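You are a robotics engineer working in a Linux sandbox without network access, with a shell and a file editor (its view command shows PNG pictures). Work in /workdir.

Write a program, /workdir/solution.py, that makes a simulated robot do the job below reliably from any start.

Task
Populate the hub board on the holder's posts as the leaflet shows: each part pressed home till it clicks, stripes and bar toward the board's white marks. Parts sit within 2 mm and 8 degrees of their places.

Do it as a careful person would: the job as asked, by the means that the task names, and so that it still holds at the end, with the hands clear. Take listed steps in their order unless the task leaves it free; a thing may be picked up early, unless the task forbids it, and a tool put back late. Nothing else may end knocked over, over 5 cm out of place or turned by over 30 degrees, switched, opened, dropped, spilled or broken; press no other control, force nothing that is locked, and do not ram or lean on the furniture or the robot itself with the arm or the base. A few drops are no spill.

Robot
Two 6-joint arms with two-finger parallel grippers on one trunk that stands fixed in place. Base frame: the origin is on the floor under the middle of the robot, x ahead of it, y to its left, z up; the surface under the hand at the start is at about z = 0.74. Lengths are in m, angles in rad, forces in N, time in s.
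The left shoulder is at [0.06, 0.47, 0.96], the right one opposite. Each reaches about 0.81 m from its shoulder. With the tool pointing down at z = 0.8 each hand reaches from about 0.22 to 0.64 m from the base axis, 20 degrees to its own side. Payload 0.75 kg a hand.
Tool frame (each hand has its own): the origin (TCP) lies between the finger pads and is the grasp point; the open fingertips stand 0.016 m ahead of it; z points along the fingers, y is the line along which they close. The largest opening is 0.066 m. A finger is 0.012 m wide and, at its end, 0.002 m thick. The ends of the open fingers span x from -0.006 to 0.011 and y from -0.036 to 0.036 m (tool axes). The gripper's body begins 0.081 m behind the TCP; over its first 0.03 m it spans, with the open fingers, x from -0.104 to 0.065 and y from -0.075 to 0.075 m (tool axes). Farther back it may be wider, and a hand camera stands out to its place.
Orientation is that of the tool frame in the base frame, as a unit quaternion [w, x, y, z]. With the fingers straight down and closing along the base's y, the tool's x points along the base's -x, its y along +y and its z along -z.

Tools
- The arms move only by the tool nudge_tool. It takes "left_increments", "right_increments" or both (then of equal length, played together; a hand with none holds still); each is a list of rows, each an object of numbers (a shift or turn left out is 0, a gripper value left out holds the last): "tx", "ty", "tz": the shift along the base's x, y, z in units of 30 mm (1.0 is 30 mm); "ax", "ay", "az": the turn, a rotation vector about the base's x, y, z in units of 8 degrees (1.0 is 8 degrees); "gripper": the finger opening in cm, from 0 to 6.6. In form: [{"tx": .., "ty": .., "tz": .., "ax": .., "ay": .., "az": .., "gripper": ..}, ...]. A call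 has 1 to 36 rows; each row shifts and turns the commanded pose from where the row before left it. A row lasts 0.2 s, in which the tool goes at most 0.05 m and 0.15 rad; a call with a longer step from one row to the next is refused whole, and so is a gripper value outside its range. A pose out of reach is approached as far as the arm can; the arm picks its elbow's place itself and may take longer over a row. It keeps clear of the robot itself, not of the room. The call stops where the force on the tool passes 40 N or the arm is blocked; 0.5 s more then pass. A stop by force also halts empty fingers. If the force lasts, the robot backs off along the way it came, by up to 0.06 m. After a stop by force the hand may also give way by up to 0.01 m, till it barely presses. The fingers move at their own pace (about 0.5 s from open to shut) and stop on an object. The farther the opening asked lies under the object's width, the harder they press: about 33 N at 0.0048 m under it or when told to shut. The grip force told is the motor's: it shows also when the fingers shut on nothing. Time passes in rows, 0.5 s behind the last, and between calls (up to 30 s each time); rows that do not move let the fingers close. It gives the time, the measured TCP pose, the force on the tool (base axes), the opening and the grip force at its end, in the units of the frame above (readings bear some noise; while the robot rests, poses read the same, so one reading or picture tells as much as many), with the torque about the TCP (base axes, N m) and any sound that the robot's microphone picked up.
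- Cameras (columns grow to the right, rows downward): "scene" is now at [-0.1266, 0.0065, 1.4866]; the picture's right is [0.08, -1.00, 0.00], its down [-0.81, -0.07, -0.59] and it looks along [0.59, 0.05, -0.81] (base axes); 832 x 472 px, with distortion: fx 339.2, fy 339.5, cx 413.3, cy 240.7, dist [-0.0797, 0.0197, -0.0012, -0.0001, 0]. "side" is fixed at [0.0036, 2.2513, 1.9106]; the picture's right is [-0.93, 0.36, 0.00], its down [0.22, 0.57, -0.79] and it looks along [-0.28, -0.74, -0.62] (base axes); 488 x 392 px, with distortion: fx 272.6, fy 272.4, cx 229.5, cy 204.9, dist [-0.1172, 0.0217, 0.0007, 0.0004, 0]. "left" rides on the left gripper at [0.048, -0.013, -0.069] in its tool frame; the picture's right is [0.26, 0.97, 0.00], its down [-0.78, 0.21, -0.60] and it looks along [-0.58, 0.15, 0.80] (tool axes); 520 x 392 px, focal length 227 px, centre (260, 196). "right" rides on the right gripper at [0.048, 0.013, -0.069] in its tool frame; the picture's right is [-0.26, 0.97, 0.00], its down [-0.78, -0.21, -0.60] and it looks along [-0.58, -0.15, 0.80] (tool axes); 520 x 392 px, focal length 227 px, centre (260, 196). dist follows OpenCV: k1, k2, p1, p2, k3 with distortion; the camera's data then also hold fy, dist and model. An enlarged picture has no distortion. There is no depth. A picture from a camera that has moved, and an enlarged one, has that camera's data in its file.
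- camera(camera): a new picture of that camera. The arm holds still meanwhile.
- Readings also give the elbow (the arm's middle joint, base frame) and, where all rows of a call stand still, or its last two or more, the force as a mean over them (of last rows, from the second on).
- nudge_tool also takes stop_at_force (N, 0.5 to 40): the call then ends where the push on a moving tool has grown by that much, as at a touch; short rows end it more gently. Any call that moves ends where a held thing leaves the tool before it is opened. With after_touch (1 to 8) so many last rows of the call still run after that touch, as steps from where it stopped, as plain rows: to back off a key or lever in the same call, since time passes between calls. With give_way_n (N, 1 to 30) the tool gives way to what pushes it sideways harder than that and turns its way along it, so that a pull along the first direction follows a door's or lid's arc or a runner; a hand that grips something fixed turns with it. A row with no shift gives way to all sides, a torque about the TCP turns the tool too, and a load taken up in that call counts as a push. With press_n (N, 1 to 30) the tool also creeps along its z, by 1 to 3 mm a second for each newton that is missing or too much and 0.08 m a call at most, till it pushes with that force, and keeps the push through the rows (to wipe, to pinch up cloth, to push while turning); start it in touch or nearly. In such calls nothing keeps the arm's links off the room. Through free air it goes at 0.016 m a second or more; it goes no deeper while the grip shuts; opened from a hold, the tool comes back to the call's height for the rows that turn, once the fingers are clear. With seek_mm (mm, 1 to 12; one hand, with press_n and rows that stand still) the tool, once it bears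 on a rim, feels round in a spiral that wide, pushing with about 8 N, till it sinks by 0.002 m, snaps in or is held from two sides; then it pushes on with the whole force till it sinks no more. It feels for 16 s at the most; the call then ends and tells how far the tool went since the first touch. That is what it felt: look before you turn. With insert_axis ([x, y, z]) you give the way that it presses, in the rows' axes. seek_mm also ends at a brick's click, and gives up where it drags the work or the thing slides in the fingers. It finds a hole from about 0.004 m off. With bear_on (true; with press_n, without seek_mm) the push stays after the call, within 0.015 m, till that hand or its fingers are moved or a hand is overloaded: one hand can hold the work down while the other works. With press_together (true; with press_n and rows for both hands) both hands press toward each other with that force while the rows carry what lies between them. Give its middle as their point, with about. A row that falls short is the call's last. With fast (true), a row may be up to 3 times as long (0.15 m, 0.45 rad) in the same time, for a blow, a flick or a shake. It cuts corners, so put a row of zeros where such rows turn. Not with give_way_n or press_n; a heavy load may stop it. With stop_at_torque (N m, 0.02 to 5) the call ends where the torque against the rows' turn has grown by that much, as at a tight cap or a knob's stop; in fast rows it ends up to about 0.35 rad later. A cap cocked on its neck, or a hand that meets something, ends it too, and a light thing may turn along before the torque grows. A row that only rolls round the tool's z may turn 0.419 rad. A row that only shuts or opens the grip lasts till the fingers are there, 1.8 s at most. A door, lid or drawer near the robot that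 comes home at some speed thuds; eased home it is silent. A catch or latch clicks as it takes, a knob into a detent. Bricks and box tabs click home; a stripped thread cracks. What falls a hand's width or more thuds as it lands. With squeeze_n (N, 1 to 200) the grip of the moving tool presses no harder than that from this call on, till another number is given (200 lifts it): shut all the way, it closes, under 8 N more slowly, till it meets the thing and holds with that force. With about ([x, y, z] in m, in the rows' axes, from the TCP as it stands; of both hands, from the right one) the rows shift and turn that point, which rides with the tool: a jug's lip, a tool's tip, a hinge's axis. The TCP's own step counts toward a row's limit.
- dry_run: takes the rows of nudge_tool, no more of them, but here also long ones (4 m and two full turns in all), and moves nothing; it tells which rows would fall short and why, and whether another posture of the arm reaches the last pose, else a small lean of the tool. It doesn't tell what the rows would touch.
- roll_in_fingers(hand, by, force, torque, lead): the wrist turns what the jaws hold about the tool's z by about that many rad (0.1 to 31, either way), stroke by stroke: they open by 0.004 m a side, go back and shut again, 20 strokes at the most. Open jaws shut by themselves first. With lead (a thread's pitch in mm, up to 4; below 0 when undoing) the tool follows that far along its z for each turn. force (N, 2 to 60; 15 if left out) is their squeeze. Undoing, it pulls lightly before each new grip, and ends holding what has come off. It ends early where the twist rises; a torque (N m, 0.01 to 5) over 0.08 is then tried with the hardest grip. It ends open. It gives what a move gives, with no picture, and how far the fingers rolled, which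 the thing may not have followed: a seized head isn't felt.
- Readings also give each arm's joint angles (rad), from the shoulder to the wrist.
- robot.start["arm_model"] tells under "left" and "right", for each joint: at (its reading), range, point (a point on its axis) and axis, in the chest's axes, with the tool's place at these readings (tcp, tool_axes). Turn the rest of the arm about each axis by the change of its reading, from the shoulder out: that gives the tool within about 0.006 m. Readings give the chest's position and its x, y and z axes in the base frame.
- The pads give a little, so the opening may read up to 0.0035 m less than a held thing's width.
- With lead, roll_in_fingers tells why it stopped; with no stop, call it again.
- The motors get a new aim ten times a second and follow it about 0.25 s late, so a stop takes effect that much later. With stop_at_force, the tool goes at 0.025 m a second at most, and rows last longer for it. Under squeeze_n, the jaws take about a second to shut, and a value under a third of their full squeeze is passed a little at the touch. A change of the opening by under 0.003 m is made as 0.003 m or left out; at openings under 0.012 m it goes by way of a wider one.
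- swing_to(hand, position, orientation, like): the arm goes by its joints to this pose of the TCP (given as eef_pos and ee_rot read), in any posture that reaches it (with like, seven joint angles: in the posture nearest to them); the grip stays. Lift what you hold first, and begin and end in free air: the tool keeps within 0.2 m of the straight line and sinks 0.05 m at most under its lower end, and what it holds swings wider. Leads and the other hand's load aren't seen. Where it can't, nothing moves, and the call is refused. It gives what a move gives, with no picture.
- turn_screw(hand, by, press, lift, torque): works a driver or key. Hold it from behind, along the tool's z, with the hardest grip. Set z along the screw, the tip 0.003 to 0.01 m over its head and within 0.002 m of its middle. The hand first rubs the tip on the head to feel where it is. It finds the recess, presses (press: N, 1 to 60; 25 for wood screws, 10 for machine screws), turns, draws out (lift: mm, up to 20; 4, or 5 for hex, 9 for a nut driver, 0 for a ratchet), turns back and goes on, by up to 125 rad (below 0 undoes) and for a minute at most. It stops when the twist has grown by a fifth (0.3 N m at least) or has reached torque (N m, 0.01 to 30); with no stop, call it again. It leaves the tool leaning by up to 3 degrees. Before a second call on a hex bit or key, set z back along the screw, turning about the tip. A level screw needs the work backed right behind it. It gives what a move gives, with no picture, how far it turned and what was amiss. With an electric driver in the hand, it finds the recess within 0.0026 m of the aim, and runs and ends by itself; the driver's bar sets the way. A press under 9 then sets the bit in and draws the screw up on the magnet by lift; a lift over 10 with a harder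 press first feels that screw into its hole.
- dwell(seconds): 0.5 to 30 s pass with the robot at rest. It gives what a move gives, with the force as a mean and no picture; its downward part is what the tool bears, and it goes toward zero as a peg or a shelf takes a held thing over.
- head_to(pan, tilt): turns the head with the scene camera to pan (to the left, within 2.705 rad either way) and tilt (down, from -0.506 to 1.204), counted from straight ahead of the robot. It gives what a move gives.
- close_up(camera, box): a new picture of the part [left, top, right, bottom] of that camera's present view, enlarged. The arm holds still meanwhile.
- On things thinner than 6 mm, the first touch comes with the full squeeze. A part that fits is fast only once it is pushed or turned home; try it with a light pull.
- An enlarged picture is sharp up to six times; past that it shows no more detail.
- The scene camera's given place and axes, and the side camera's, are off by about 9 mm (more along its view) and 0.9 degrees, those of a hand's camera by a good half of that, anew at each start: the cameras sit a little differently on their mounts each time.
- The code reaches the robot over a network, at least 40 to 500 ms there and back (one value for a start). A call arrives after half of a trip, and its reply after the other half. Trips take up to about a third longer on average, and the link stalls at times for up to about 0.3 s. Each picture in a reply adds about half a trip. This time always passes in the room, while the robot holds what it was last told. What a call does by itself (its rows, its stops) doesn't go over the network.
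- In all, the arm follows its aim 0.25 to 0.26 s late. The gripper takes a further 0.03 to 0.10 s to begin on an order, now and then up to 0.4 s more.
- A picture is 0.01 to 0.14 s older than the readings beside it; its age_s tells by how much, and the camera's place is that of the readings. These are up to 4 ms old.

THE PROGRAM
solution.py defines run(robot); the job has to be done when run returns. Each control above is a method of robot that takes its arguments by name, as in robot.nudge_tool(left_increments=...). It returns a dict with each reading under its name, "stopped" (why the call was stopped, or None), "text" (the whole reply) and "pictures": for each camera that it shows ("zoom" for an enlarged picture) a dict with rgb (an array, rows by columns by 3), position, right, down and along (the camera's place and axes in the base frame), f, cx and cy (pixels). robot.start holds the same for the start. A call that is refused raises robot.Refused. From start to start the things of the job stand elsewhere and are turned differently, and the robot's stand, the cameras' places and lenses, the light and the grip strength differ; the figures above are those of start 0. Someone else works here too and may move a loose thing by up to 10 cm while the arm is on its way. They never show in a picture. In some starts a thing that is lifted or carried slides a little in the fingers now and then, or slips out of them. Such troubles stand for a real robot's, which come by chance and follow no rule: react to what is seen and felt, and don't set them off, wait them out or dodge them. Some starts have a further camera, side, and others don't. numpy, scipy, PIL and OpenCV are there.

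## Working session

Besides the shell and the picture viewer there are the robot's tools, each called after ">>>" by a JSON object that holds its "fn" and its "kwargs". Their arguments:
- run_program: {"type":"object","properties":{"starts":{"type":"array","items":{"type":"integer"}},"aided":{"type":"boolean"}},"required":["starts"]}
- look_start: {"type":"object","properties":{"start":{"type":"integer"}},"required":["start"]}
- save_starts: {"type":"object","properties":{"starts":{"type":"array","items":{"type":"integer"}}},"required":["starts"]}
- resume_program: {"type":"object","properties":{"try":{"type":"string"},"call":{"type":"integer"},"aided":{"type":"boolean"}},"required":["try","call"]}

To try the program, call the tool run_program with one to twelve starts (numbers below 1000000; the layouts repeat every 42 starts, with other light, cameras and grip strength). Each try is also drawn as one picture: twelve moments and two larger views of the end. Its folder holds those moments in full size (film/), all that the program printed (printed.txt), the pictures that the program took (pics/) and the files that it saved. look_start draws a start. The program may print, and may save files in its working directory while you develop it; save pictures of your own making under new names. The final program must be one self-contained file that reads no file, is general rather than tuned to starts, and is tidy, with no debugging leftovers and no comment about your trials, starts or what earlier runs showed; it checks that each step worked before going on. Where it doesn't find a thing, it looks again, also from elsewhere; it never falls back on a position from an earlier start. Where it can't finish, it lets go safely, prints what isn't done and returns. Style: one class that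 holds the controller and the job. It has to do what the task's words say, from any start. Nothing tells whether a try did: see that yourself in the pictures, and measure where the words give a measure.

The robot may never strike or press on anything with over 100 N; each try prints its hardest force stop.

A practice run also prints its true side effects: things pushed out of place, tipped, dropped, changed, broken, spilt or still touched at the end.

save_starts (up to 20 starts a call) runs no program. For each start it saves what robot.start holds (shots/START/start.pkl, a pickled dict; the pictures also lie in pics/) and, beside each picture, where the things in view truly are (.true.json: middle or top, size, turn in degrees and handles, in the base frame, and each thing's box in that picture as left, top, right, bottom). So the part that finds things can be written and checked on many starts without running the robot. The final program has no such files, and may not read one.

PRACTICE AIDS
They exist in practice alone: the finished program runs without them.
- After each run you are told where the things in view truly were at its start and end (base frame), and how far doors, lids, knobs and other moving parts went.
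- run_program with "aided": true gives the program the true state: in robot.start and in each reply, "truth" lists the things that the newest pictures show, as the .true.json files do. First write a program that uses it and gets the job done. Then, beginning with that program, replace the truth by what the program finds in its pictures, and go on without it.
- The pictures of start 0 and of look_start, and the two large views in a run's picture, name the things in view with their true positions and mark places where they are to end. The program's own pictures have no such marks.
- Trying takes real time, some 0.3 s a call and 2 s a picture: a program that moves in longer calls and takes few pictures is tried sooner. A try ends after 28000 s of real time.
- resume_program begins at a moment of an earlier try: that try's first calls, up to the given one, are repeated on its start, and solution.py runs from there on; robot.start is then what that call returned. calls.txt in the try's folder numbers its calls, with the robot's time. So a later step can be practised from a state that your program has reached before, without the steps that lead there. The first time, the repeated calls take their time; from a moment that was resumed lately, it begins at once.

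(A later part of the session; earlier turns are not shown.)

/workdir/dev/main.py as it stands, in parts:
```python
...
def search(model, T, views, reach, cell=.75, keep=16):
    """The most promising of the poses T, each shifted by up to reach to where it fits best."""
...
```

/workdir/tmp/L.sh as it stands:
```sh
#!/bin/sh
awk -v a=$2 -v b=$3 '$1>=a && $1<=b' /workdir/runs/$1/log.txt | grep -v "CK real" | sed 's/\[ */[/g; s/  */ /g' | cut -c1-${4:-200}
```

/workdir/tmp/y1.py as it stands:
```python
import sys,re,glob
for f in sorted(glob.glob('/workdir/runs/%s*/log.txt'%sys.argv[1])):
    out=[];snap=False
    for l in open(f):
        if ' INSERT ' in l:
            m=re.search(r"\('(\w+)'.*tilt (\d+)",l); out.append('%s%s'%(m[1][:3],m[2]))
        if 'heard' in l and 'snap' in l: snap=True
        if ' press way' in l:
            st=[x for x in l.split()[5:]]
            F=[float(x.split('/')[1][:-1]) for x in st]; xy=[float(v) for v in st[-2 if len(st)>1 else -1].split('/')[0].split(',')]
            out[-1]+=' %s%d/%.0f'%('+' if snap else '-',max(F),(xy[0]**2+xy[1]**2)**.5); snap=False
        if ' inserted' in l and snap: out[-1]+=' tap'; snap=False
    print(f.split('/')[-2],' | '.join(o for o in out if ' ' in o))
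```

View /workdir/tmp/m.png

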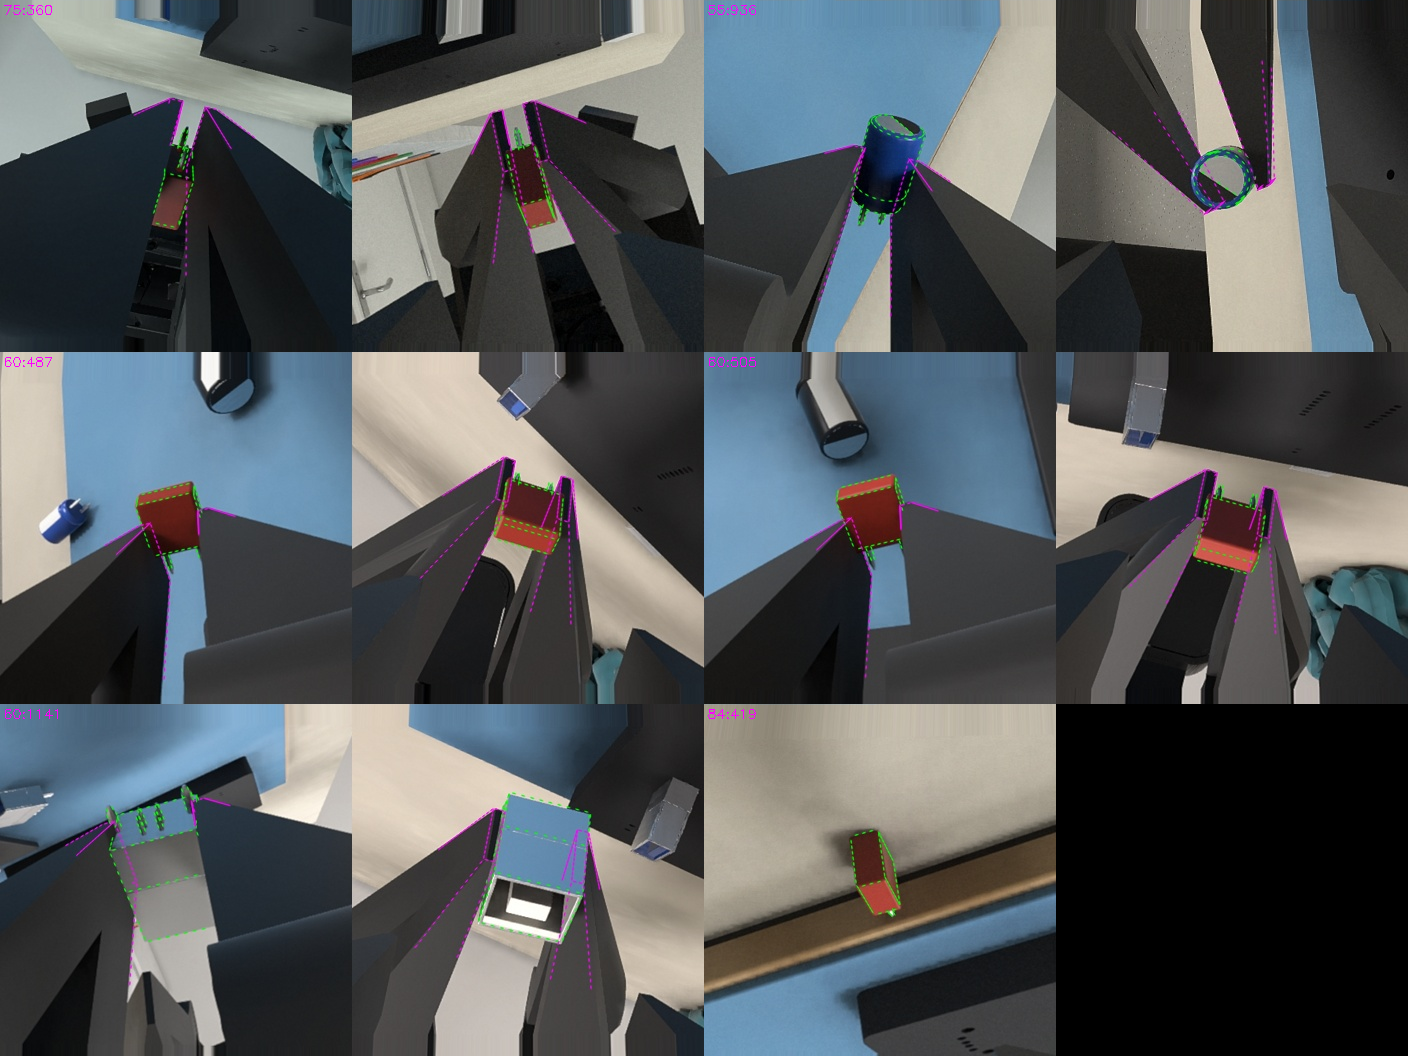

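```bash
cd /workdir && grep -n "TOP PRESS\|does not go" runs/044_*/log.txt | cut -c1-90; grep -B75 "chip does not go" runs/044_start84/log.txt | grep -v "CK real" | sed 's/\[ */[/g; s/  */ /g' | grep -v "hold . chip\|settle" | cut -c1-250 | tail -42; for r in runs/044_*; do grep -B6 -A7 "TOP PRESS" $r/log.txt | sed 's/\[ */[/g; s/  */ /g' | grep "press\|PRESS\|heard\|inserted" | cut -c1-260; done
```

```text
runs/044_start55/log.txt:596:1247 t2830 TOP PRESS
runs/044_start75/log.txt:747:1469 t3913 TOP PRESS
runs/044_start84/log.txt:126:322 t717 TROUBLE a chip does not go into its holes
runs/044_start84/log.txt:543:1096 t2371 TOP PRESS
177 t453 STAGE ('chip', 0, 40) {}
177 t453 SURVEY ()
178 t453 surveyed 18 -> 18 {}
178 t453 PICK right chip [259. -172. 746.] cost 12.8 own 2.8 tilt 10 hz 0.98 w 22 9.0 bite [11.17 2.82]
180 t462 last fit 0.76
185 t471 closed gap 20.7 for 22.0 err [-0.13 -0.9 0.4 ] [0. 0. 0.]
187 t473 PUT right
197 t508 examine [363. -18. 756.] chip [363.4 -19.1 756.4] [-0. 0. -1.] beside 0.02 chip:110/0.72 chip:106/0.71
197 t508 SURVEY ()
199 t515 surveyed 18 -> 18 {}
199 t515 PICK left chip [363. -19. 756.] cost 9.6 own 3.2 tilt 10 hz 0.98 w 19 9.0 bite [9.66 0.73]
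201 t520 last fit 0.74
212 t543 closed gap 17.9 for 19.0 err [1.02 0.35 -0.04] [0. 0. 0.]
214 t546 HANDOVER from left cost 4.4 offer 3.2 at [370. -33. 826.] w 22
222 t566 TROUBLE a chip cannot be handed over as it is held
224 t567 HANDOVER from left cost 4.6 offer 3.5 at [372. 13. 825.] w 22
231 t583 last fit 0.71
235 t590 closed gap 20.7 for 22.0 err [-0. -0.54 0.22] [0. 0. 0.]
238 t594 INSERT right ('chip', 0, 40) cost 6.9 tilt 36 q3 0.79 travel 9.0
244 t612 board d [0.47 0.4 0.71] [-1.94 -1.49 -0.97] share 0.72 | tips [-0.1 -0.91 1.5 ] rot [-0.02 -0.02 0.01]
247 t619 feel -0.0,1.2,-3.4/4/3N
250 t621 board d [-0.25 -0.6 0.28] [-0.13 -0.29 -2.84] share 0.66 | tips [-2.02 1.3 -0.11] rot [0.02 0. 0.01]
252 t626 feel 0.3,1.0,-2.5/-2/5N
255 t628 board d [0.12 -0.25 -0.04] [1.31 1.72 -0.11] share 0.67 | tips [-1.61 0.06 -1.41] rot [-0.02 0.02 -0. ]
259 t632 board d [-0.34 0.2 -0.18] [-1.34 0.33 1.92] share 0.71 | tips [-0.04 -1.06 0.15] rot [-0.05 -0. -0. ]
263 t641 feel 0.9,1.1,-1.4/-1/5N 0.4,0.5,-2.2/2/4N
267 t643 board d [0.23 -0.4 -0.14] [1.54 0.36 2.4 ] share 0.66 | tips [-0.77 0.34 -3.51] rot [0.01 0.02 -0. ]
269 t647 press way 3.0 -0.0,-0.8,-3.3/5N 0.3,-0.7,-3.1/0N
272 t648 board d [0.1 -0.14 0.09] [-0.95 0.48 -4.65] share 0.64 | tips [-0.52 1.3 -6.68] rot [0.06 0.03 -0. ]
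277 t653 board d [1.05 -0.61 -0.07] [1.93 -0.13 -6.19] share 0.69 | tips [0.04 0.55 0.94] rot [0.04 0.01 -0. ]
281 t663 feel 0.1,-0.8,-1.6/-4/4N
284 t664 board d [-0.33 0.25 0.24] [0.41 -0.31 -0.82] share 0.67 | tips [-0.11 -0.31 -1.75] rot [-0. 0.02 -0. ]
296 t678 press way 4.8 0.3,0.1,-0.4/8N 0.1,0.1,-0.4/10N 0.1,0.2,-0.6/13N -0.1,0.0,-1.0/18N -0.1,-0.1,-1.9/19N -0.1,-0.1,-1.9/22N -0.0,-0.0,-2.0/26N 0.2,-0.0,-3.2/29N -0.0,-0.1,-3.2/30N -0.0,-0.1,-3.2/35N 0.0,0.0,-3.4/36N -0.2,-0.1,-3.0/-1N
300 t681 board d [-0.19 0.25 -0.08] [-3.14 -1.38 2.75] share 0.7 | tips [0.42 -0.94 -2.19] rot [0.01 -0.06 -0.03]
305 t687 board d [-0.06 -0.13 0.68] [-1.65 -0.56 -0.4 ] share 0.68 | tips [1.03 -3.1 0.52] rot [-0.08 -0.02 -0.03]
308 t695 feel -0.3,-0.2,-3.5/0/4N
311 t696 board d [0.22 0.01 -0.63] [0.31 1.13 -3.92] share 0.73 | tips [-0.48 1.63 -3.39] rot [0.18 0.02 0.01]
315 t700 board d [0.23 -0.36 0.08] [0.29 -0.91 1.25] share 0.7 | tips [0.21 -0.1 -0.2 ] rot [0.09 0.03 0.01]
322 t717 feel 1.6,0.6,-0.5/-4/6N 0.3,-0.1,-2.8/2/5N
322 t717 TROUBLE a chip does not go into its holes
1227 t2811 press way 2.9 -0.2,0.1,-1.1/4N -0.7,-0.2,-1.3/7N -0.6,-0.1,-1.7/13N -0.5,0.1,-1.8/16N -0.4,-0.0,-1.9/19N -0.5,-0.1,-2.2/21N -0.5,-0.0,-2.3/24N -0.6,-0.0,-2.5/28N -0.6,-0.1,-3.0/30N -0.6,-0.5,-1.6/0N
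1244 t2828 press way 2.9 -0.1,0.1,-0.5/6N -0.2,0.2,-0.8/10N -0.3,0.5,-0.9/12N -0.3,0.6,-1.1/15N -0.4,0.6,-1.2/17N -0.1,0.6,-1.7/22N -0.2,0.7,-1.8/24N -0.2,0.6,-1.9/27N -0.4,0.5,-1.9/29N -0.5,0.6,-2.3/32N -1.1,0.3,-3.6/34N -0.9,0.1,-2.2/0N
1247 t2830 TOP PRESS
1261 t2849 TEXT heard: snap
1262 t2851 press way 3.5 0.1,0.5,-0.7/8N -0.0,0.6,-0.8/11N -0.6,0.1,-0.9/12N -0.3,0.3,-1.0/15N -0.3,0.3,-1.1/18N -1.0,0.5,-1.6/20N -1.2,0.7,-1.7/23N -0.5,0.4,-2.4/25N 0.1,0.0,-1.2/-1N
1265 t2855 inserted True 13
1452 t3892 press way 2.6 -0.2,0.5,-0.7/6N -0.3,0.5,-0.7/10N -0.2,0.5,-0.7/13N -0.2,0.8,-0.7/16N -0.2,0.6,-0.9/19N -0.3,0.8,-1.0/23N -0.3,1.0,-1.5/25N -0.8,0.8,-3.4/25N -0.8,0.2,-2.8/1N
1466 t3912 press way 2.4 0.0,-0.0,-0.4/7N 0.0,0.0,-0.6/11N 0.1,0.1,-0.6/13N -0.2,0.3,-0.6/16N -0.1,0.3,-0.7/19N -0.3,0.3,-1.0/22N -0.7,0.7,-1.8/24N -1.4,0.7,-4.1/25N -0.9,0.4,-3.3/-1N
1469 t3913 TOP PRESS
1488 t3947 TEXT heard: snap
1488 t3947 press way 3.5 -0.3,0.4,-0.1/5N -0.5,0.5,-0.3/9N -0.6,0.6,-0.6/13N -0.7,0.5,-0.7/15N -0.6,0.5,-0.8/18N -0.9,-0.3,-1.4/21N -0.6,-0.4,-1.6/26N -0.8,-0.3,-1.7/30N -0.8,-0.1,-1.8/33N -0.8,-0.1,-1.8/34N -0.7,0.0,-2.1/40N -0.1,0.3,-1.4/0N
1491 t3953 inserted True 18
1077 t2353 press way 2.1 0.3,0.4,0.1/6N 0.3,0.6,0.1/8N 0.5,0.7,0.1/13N 0.5,0.8,0.1/15N 0.2,0.9,-0.2/19N 0.1,0.9,-0.3/23N -0.1,1.0,-0.6/25N -0.8,1.0,-1.9/28N -1.1,1.2,-2.5/30N -1.6,0.1,-2.2/0N
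1093 t2370 press way 2.4 0.2,0.1,0.2/8N 0.3,0.1,0.1/11N 0.3,0.3,0.1/14N 0.4,0.2,0.1/16N 0.5,0.4,0.1/21N 0.4,0.6,0.2/22N 0.4,0.5,0.1/26N 0.5,0.7,0.1/30N 0.6,0.8,0.1/34N 0.6,0.8,0.1/36N -0.6,-0.0,-0.1/1N
1096 t2371 TOP PRESS
1098 t2376 TEXT heard: pop
1110 t2392 TEXT heard: snap
1111 t2394 press way 3.5 -0.5,0.5,-0.1/6N -0.6,0.9,-0.2/11N -0.4,0.9,-0.3/12N -0.4,1.0,-0.4/17N -0.3,1.0,-0.4/20N 0.4,0.4,-0.7/24N 0.3,0.2,-1.1/23N -0.5,0.8,-1.3/-1N
1114 t2399 inserted True 13
```

```bash
cd /workdir && sh tmp/L.sh 044_start84 1050 1100 220 | grep -v settle; for r in runs/044_*; do echo $r; awk '/STAGE \(.chip/{f=1} /STAGE \(.crystal/{f=0} f' $r/log.txt | sed 's/\[ */[/g; s/  */ /g' | grep "INSERT\|feel\|press\|heard\|board d" | sed 's/board d.*share/sh/' | cut -d' ' -f3- | cut -c1-130 | tail -9; done
```

```text
1053 t2317 hold l host True views 2 share 0.69 len 178 d [0.11 0.07 -0.08] rot [0. 0. 0.01] mid [11.57 0.06 21. ] gap 10.9 bite [12.07 1.04]
1053 t2317 board d [-0.51 -0.27 0.3 ] [-0.77 0.01 -1.32] share 0.62 | tips [0.84 0.42 6.25] rot [0. -0. -0.01]
1063 t2338 feel 1.5,-0.9,-0.4/1/7N 0.4,0.2,-1.1/1/3N -0.4,-0.7,-0.4/1/8N -0.4,0.1,-0.5/-4/7N 0.6,-1.2,-0.3/3/6N -0.1,-0.1,-3.0/5/4N
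1067 t2341 hold l host True views 2 share 0.52 len 174 d [0.07 0.05 -0.13] rot [-0.01 0. 0. ] mid [11.64 0.11 20.87] gap 10.9 bite [12.4 0.96]
1067 t2341 board d [0.58 0.14 -0.03] [-0.6 1.03 9.32] share 0.59 | tips [-0.48 -0.35 -3.21] rot [0. 0. 0.]
1077 t2353 press way 2.1 0.3,0.4,0.1/6N 0.3,0.6,0.1/8N 0.5,0.7,0.1/13N 0.5,0.8,0.1/15N 0.2,0.9,-0.2/19N 0.1,0.9,-0.3/23N -0.1,1.0,-0.6/25N -0.8,1.0,-1.9/28N -1.1,1.2,-2.5/30N -1.6,0.1,-2.2/0N
1080 t2354 hold l host True views 2 share 0.52 len 168 d [-2.31 0.03 -1.24] rot [-0.01 -0.1 0. ] mid [9.33 0.14 19.62] gap 10.9 bite [36.51 0.48]
1080 t2354 board d [-0.35 -0.22 0.02] [-0.17 0.79 3.6 ] share 0.6 | tips [-0.26 0.4 -2.91] rot [0.11 0.01 0.01]
1093 t2370 press way 2.4 0.2,0.1,0.2/8N 0.3,0.1,0.1/11N 0.3,0.3,0.1/14N 0.4,0.2,0.1/16N 0.5,0.4,0.1/21N 0.4,0.6,0.2/22N 0.4,0.5,0.1/26N 0.5,0.7,0.1/30N 0.6,0.8,0.1/34N 0.6,0.8,0.1/36N -0.6,-0.0,-0.1/1N
1096 t2371 hold l host True views 2 share 0.57 len 175 d [-2.86 -0.33 -0.21] rot [0.04 0.17 -0.01] mid [6.47 -0.2 19.41] gap 10.9 bite [41.24 2.39]
1096 t2371 board d [-0.5 -0.37 0.16] [0.07 -0.02 0.32] share 0.59 | tips [0.34 -0.33 -2.54] rot [-0.05 -0.07 0.02]
1096 t2371 TOP PRESS
1098 t2376 TEXT heard: pop
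runs/044_start52
INSERT left ('chip', 0, 40) cost 2.0 tilt 41 q3 1.06 travel 9.0
sh 0.71 | tips [0.59 -0.22 5.29] rot [0.01 -0.03 -0.01]
feel 1.2,-1.9,-0.4/-4/6N -0.7,1.0,-3.1/-1/4N
sh 0.77 | tips [-0.06 -0.25 -4.63] rot [0. -0.04 -0.01]
TEXT heard: snap
press way 1.9 -0.1,-0.1,-0.7/6N -0.2,-0.0,-0.8/7N -0.1,0.0,-1.0/12N 0.1,-0.3,-1.8/13N 0.0,-0.1,-1.5/-2N
runs/044_start53
INSERT left ('chip', 0, 40) cost 2.3 tilt 32 q3 0.93 travel 9.0
sh 0.71 | tips [-0.74 -0.85 3.08] rot [0.03 -0.03 -0. ]
feel 1.8,1.9,-2.5/1/4N
sh 0.71 | tips [-2.55 2.28 -1.41] rot [0. 0.01 -0. ]
sh 0.69 | tips [-2.98 2.84 2.99] rot [0.01 0.02 0. ]
feel 1.6,-0.4,-0.1/-0/7N -0.5,1.1,-4.1/1/3N
sh 0.79 | tips [-0.22 -0.11 -4.37] rot [-0. -0.01 0. ]
TEXT heard: snap
press way 2.1 -0.5,0.4,-0.4/4N -0.3,0.3,-0.7/9N -0.0,0.0,-1.0/13N -0.2,0.1,-1.1/16N -0.2,0.1,-1.2/18N -0.0,-0.4,-2.1/19N -0.1,0.4,
runs/044_start55
INSERT right ('chip', 0, 40) cost 2.3 tilt 20 q3 1.24 travel 6.0
sh 0.77 | tips [1.67 0.16 3.78] rot [-0.01 0. -0. ]
feel 1.7,1.4,-0.1/8/8N 0.8,-0.4,-0.3/7/7N -0.4,-0.4,-0.2/7/6N 0.9,0.1,-0.4/10/7N 0.8,0.0,-0.3/1/9N -0.5,-0.4,-4.0/1/4N
sh 0.74 | tips [0.24 -0.23 -3.95] rot [-0. 0. 0.]
TEXT heard: snap
press way 2.6 0.1,0.2,-0.5/5N 0.2,0.2,-0.7/8N 0.1,0.3,-0.8/12N 0.0,0.2,-0.8/14N 0.1,0.1,-1.0/17N 0.2,0.2,-1.1/21N 0.3,0.3,-1.3/26N
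runs/044_start60
feel 0.9,0.7,-2.3/6/5N
sh 0.69 | tips [-0.1 1.86 -2.53] rot [0.07 -0. 0.01]
sh 0.68 | tips [-0.34 2.12 1.7 ] rot [0.1 -0. 0.01]
feel 0.7,-0.7,0.1/-3/7N -0.1,0.9,-2.9/3/4N
sh 0.67 | tips [-0.06 0.07 -3.53] rot [0. -0.04 -0. ]
press way 3.0 -0.2,0.6,-1.4/4N -0.5,0.6,-2.3/7N -0.5,0.6,-2.5/11N -0.3,0.5,-2.8/15N -0.3,0.6,-3.0/17N -0.3,0.5,-3.1/20N 0.4,0.3,-1
sh 0.66 | tips [0.25 0.48 -5.11] rot [0.02 -0.06 -0.01]
TEXT heard: snap
press way 1.4 -0.1,-0.1,-0.3/6N -0.1,-0.3,-0.8/9N -0.6,0.3,-0.9/13N -0.5,0.1,-1.0/16N -0.6,0.1,-1.1/19N -0.3,-0.1,-1.3/21N -0.3,0.
runs/044_start75
INSERT left ('chip', 0, 40) cost 2.0 tilt 41 q3 1.04 travel 9.0
sh 0.73 | tips [1.43 -0.15 6.99] rot [0. -0.05 -0.01]
feel 0.7,-1.6,-0.1/-3/7N 1.3,-0.8,-1.4/-3/3N 1.3,2.3,-2.5/5/4N
sh 0.68 | tips [-1.99 2.01 -4.33] rot [0. -0.01 0. ]
sh 0.73 | tips [-3.8 1.78 0.53] rot [0.01 -0.03 0.01]
feel 0.2,0.6,-4.6/3/4N
sh 0.7 | tips [-0.34 -0.21 -4.25] rot [0.01 0.03 0. ]
TEXT heard: snap
press way 2.2 0.0,0.4,-0.4/6N 0.2,0.5,-0.7/8N -0.0,0.4,-0.8/13N 0.5,0.3,-2.1/15N 0.2,0.2,-1.8/-1N
runs/044_start84
sh 0.73 | tips [-0.48 1.63 -3.39] rot [0.18 0.02 0.01]
sh 0.7 | tips [0.21 -0.1 -0.2 ] rot [0.09 0.03 0.01]
feel 1.6,0.6,-0.5/-4/6N 0.3,-0.1,-2.8/2/5N
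INSERT right ('chip', 0, 40) cost 2.6 tilt 39 q3 0.98 travel 9.0
sh 0.76 | tips [-2.14 1.41 7.46] rot [-0.01 0. 0.02]
feel 0.8,0.4,-3.3/-1/4N
sh 0.65 | tips [-0.26 0.15 -3.23] rot [-0. -0. -0.]
TEXT heard: snap
press way 3.3 -0.4,0.4,-1.3/5N -0.2,0.5,-1.4/10N -0.4,0.4,-1.6/13N -0.3,0.1,-2.5/14N 0.0,0.2,-2.1/-1N
```

```bash
cd /workdir && sh tmp/L.sh 044_start75 255 285 150 | grep "PICK\|closed\|hold\|TEXT"; grep -A6 "PICK.*usb \[ *4[01].\. -10" runs/044_start60/log.txt | cut -c1-150; python3 - <<'E'
import re,glob,collections
import numpy as np
H=collections.defaultdict(list)
for f in glob.glob('/workdir/runs/044_*/log.txt'):
    mode=None
    for l in open(f):
        if ' PICK ' in l: mode='pick '+l.split()[4]+(' rough' if 'rough' in l else ''); kind=l.split()[4]
        if ' HANDOVER ' in l: mode='hand '+kind
        m=re.search(r'closed gap ([\d.]+) for ([\d.]+)',l)
        if m and mode: H[mode].append(round(float(m[1])+1-float(m[2]),1))
for k in sorted(H): print(k,sorted(H[k]))
E
python3 tmp/y1.py 044 | tail -12 | cut -c1-220
```

```text
259 t823 hold l chip True views 2 share 0.68 len 255 d [0.08 0.25 -0.07] rot [-0.05 0.01 -0.02] mid [-2.1 -0.01 15.82] gap 20.8 bite [15.99 0.45]
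268 t840 hold l chip True views 2 share 0.63 len 244 d [0.09 0.05 -0.17] rot [-0. 0. 0.] mid [-2.01 0.04 15.65] gap 20.8 bite [17.23 0.46]
273 t849 hold l chip True views 2 share 0.70 len 214 d [-0.28 0.08 0.51] rot [-0.02 -0. -0.02] mid [-2.29 0.13 16.16] gap 20.8 bite [13.45 0.33]
281 t865 hold l chip True views 2 share 0.70 len 221 d [0.15 -0.07 -0.09] rot [0.01 0.01 0.01] mid [-2.15 0.05 16.07] gap 20.8 bite [14.46 0.36]
285 t873 TEXT heard: snap
1198 t2707 PICK right usb [ 415. -100.  762.] cost 1.0 own 0.6  tilt 40 hz -0.77 w 6.2 9.0 bite [93.44  0.11]
1200 t2714   last fit 0.73
1202 t2717   settle r 1.3 0.7,0.5,0.5
1205 t2724   settle r 0.9 -0.7,0.8,-0.6 0.6,-0.7,1.2 -0.6,-0.0,-0.3
1206 t2726   closed gap 5.7 for 6.2 err [ 0.59  0.77 -0.34] [-0.01  0.01 -0.  ]
1208 t2729 CK real 3524
1209 t2729   hold r usb True views 1 share 0.75 len 29 d [-0.44  0.02  0.37] rot [ 0.02 -0.05 -0.02] mid [-3.27 -0.   15.33] gap 5.0 bite [79.28  0.02
hand chip [-0.3]
hand coil [-0.5, -0.4, -0.4]
hand crystal [-0.4, -0.3, -0.3, -0.2, -0.1]
hand fuse [-0.1, -0.1, -0.1, 0.0, 0.2, 0.2, 0.2, 0.2, 0.2, 0.2, 0.2, 0.2, 0.2, 0.2, 0.2, 0.3, 0.3, 0.4, 0.4, 0.4, 8.8, 9.0, 9.1]
hand host [-0.2, -0.2, -0.1, -0.1, -0.1, 0.0, 9.2]
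hand jack [-0.1, -0.1]
hand large_cap [-0.4, -0.2, 0.0]
hand small_cap [-0.7, -0.7, -0.7, -0.7, -0.6, -0.6, -0.6, -0.6, -0.5, -0.5, -0.4, -0.4, -0.4, -0.2, -0.1, -0.1, 9.4]
hand usb [-0.3, -0.3, -0.2, -0.2, -0.2, -0.2, -0.2, -0.2, -0.2, -0.2, -0.2, -0.2, -0.1, -0.1, -0.1, -0.1, -0.1, -0.1]
pick chip [-0.3, -0.3, -0.2, -0.2, -0.2, -0.2, -0.2, -0.2, -0.2, -0.1, -0.1, -0.1, 0.5]
pick coil [-0.6, -0.4, -0.4, -0.4, -0.4]
pick coil rough [-0.5, -0.5]
pick crystal [0.5, 0.8, 0.9, 1.1, 1.1, 1.3, 1.3]
pick crystal rough [-2.3, -0.2, 0.2, 8.0]
pick fuse [-0.1, -0.1, -0.1, -0.1, -0.1, -0.1, -0.1, -0.1, -0.1, -0.1, -0.1, -0.1, -0.1, -0.1, -0.1, -0.1, 0.0, 0.0, 0.0, 0.0, 0.0, 0.0, 0.0, 0.1, 0.1, 0.1, 0.1, 0.2, 0.2, 0.2, 0.2, 10.9]
pick fuse rough [-6.0, -0.6]
pick host [-0.3, -0.1, -0.1, -0.1, 0.0, 0.1]
pick jack [-0.2, -0.2, -0.2, -0.2, -0.2, -0.1, 0.0, 0.6]
pick jack rough [-4.9]
pick large_cap [-0.3, 0.0, 0.0, 0.0, 0.0]
pick large_cap rough [-0.6]
pick small_cap [-0.4, -0.4, -0.4, -0.4, -0.3, -0.3, -0.2, -0.2, -0.2, -0.2, -0.2, -0.2, -0.2, -0.2, -0.2, -0.1, -0.1, -0.1, -0.1, -0.1, -0.1, -0.1, -0.1, -0.1, -0.1, -0.1, -0.1, 0.8]
pick small_cap rough [-4.0, -3.3, -0.7, -0.5]
pick usb [-0.3, -0.3, -0.2, -0.1, -0.1, -0.1, -0.1, -0.1, 0.0, 0.0, 0.0, 0.0, 0.0, 0.0, 0.0, 0.0, 0.0, 0.0, 0.1, 0.1, 0.1, 0.5, 0.5]
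pick usb rough [-5.4]
044_start52 chi41 +13/0 | cry48 +16/0 | fus38 +14/0 | fus30 +13/0 | fus32 +17/1 | fus28 +24/0 | sma44 +14/0 | sma28 +13/0 | sma20 +12/1 | sma17 +15/0 | coi41 +15/0 | lar41 +5/0 | jac51 +22/0 | hos40 +24/0 | usb30 +15/0 |
044_start53 chi32 +19/0
044_start55 chi20 +28/1 | cry20 +5/1 | fus40 +9/0 | fus48 +23/1 | fus9 +30/1 | fus9 +29/1 | sma41 +7/0 | sma2 +14/0 | sma12 +12/0 | sma17 +10/0 | lar40 +7/1 | coi40 +14/0 | hos20 -30/1 -34/1 +25/1 | jac40 +24/0 | usb10 +
044_start60 chi40 -20/1 +23/0 | cry41 +16/0 | fus42 +8/0 | fus42 +18/0 | fus51 +17/0 | fus19 +17/1 | sma43 +10/0 | sma40 +11/0 | sma31 +10/0 | sma18 +12/1 | coi40 +7/0 | lar40 +10/0 | jac50 +14/0 | hos30 +28/0 | usb38 +2
044_start75 chi41 +15/1 | cry39 +4/0 | fus25 +20/0 | fus30 +11/0 | fus30 +20/0 | fus26 +24/0 | sma30 +7/1 | sma31 +7/0 | sma30 +12/0 | sma19 +10/1 | coi39 +15/0 | lar20 +12/1 | jac50 +23/0 | hos30 +23/1 | usb40 +28/1 | u
044_start84 chi36 -5/1 -36/0 | chi39 +14/0 | cry41 +10/1 | fus28 +24/0 | fus12 +16/1 | fus19 +20/1 | fus24 +15/0 | sma31 +14/0 | sma18 +12/0 | sma20 +11/0 | sma41 +12/1 | lar50 +3/0 | coi40 +12/0 | hos40 -30/2 -36/1 +24/
```

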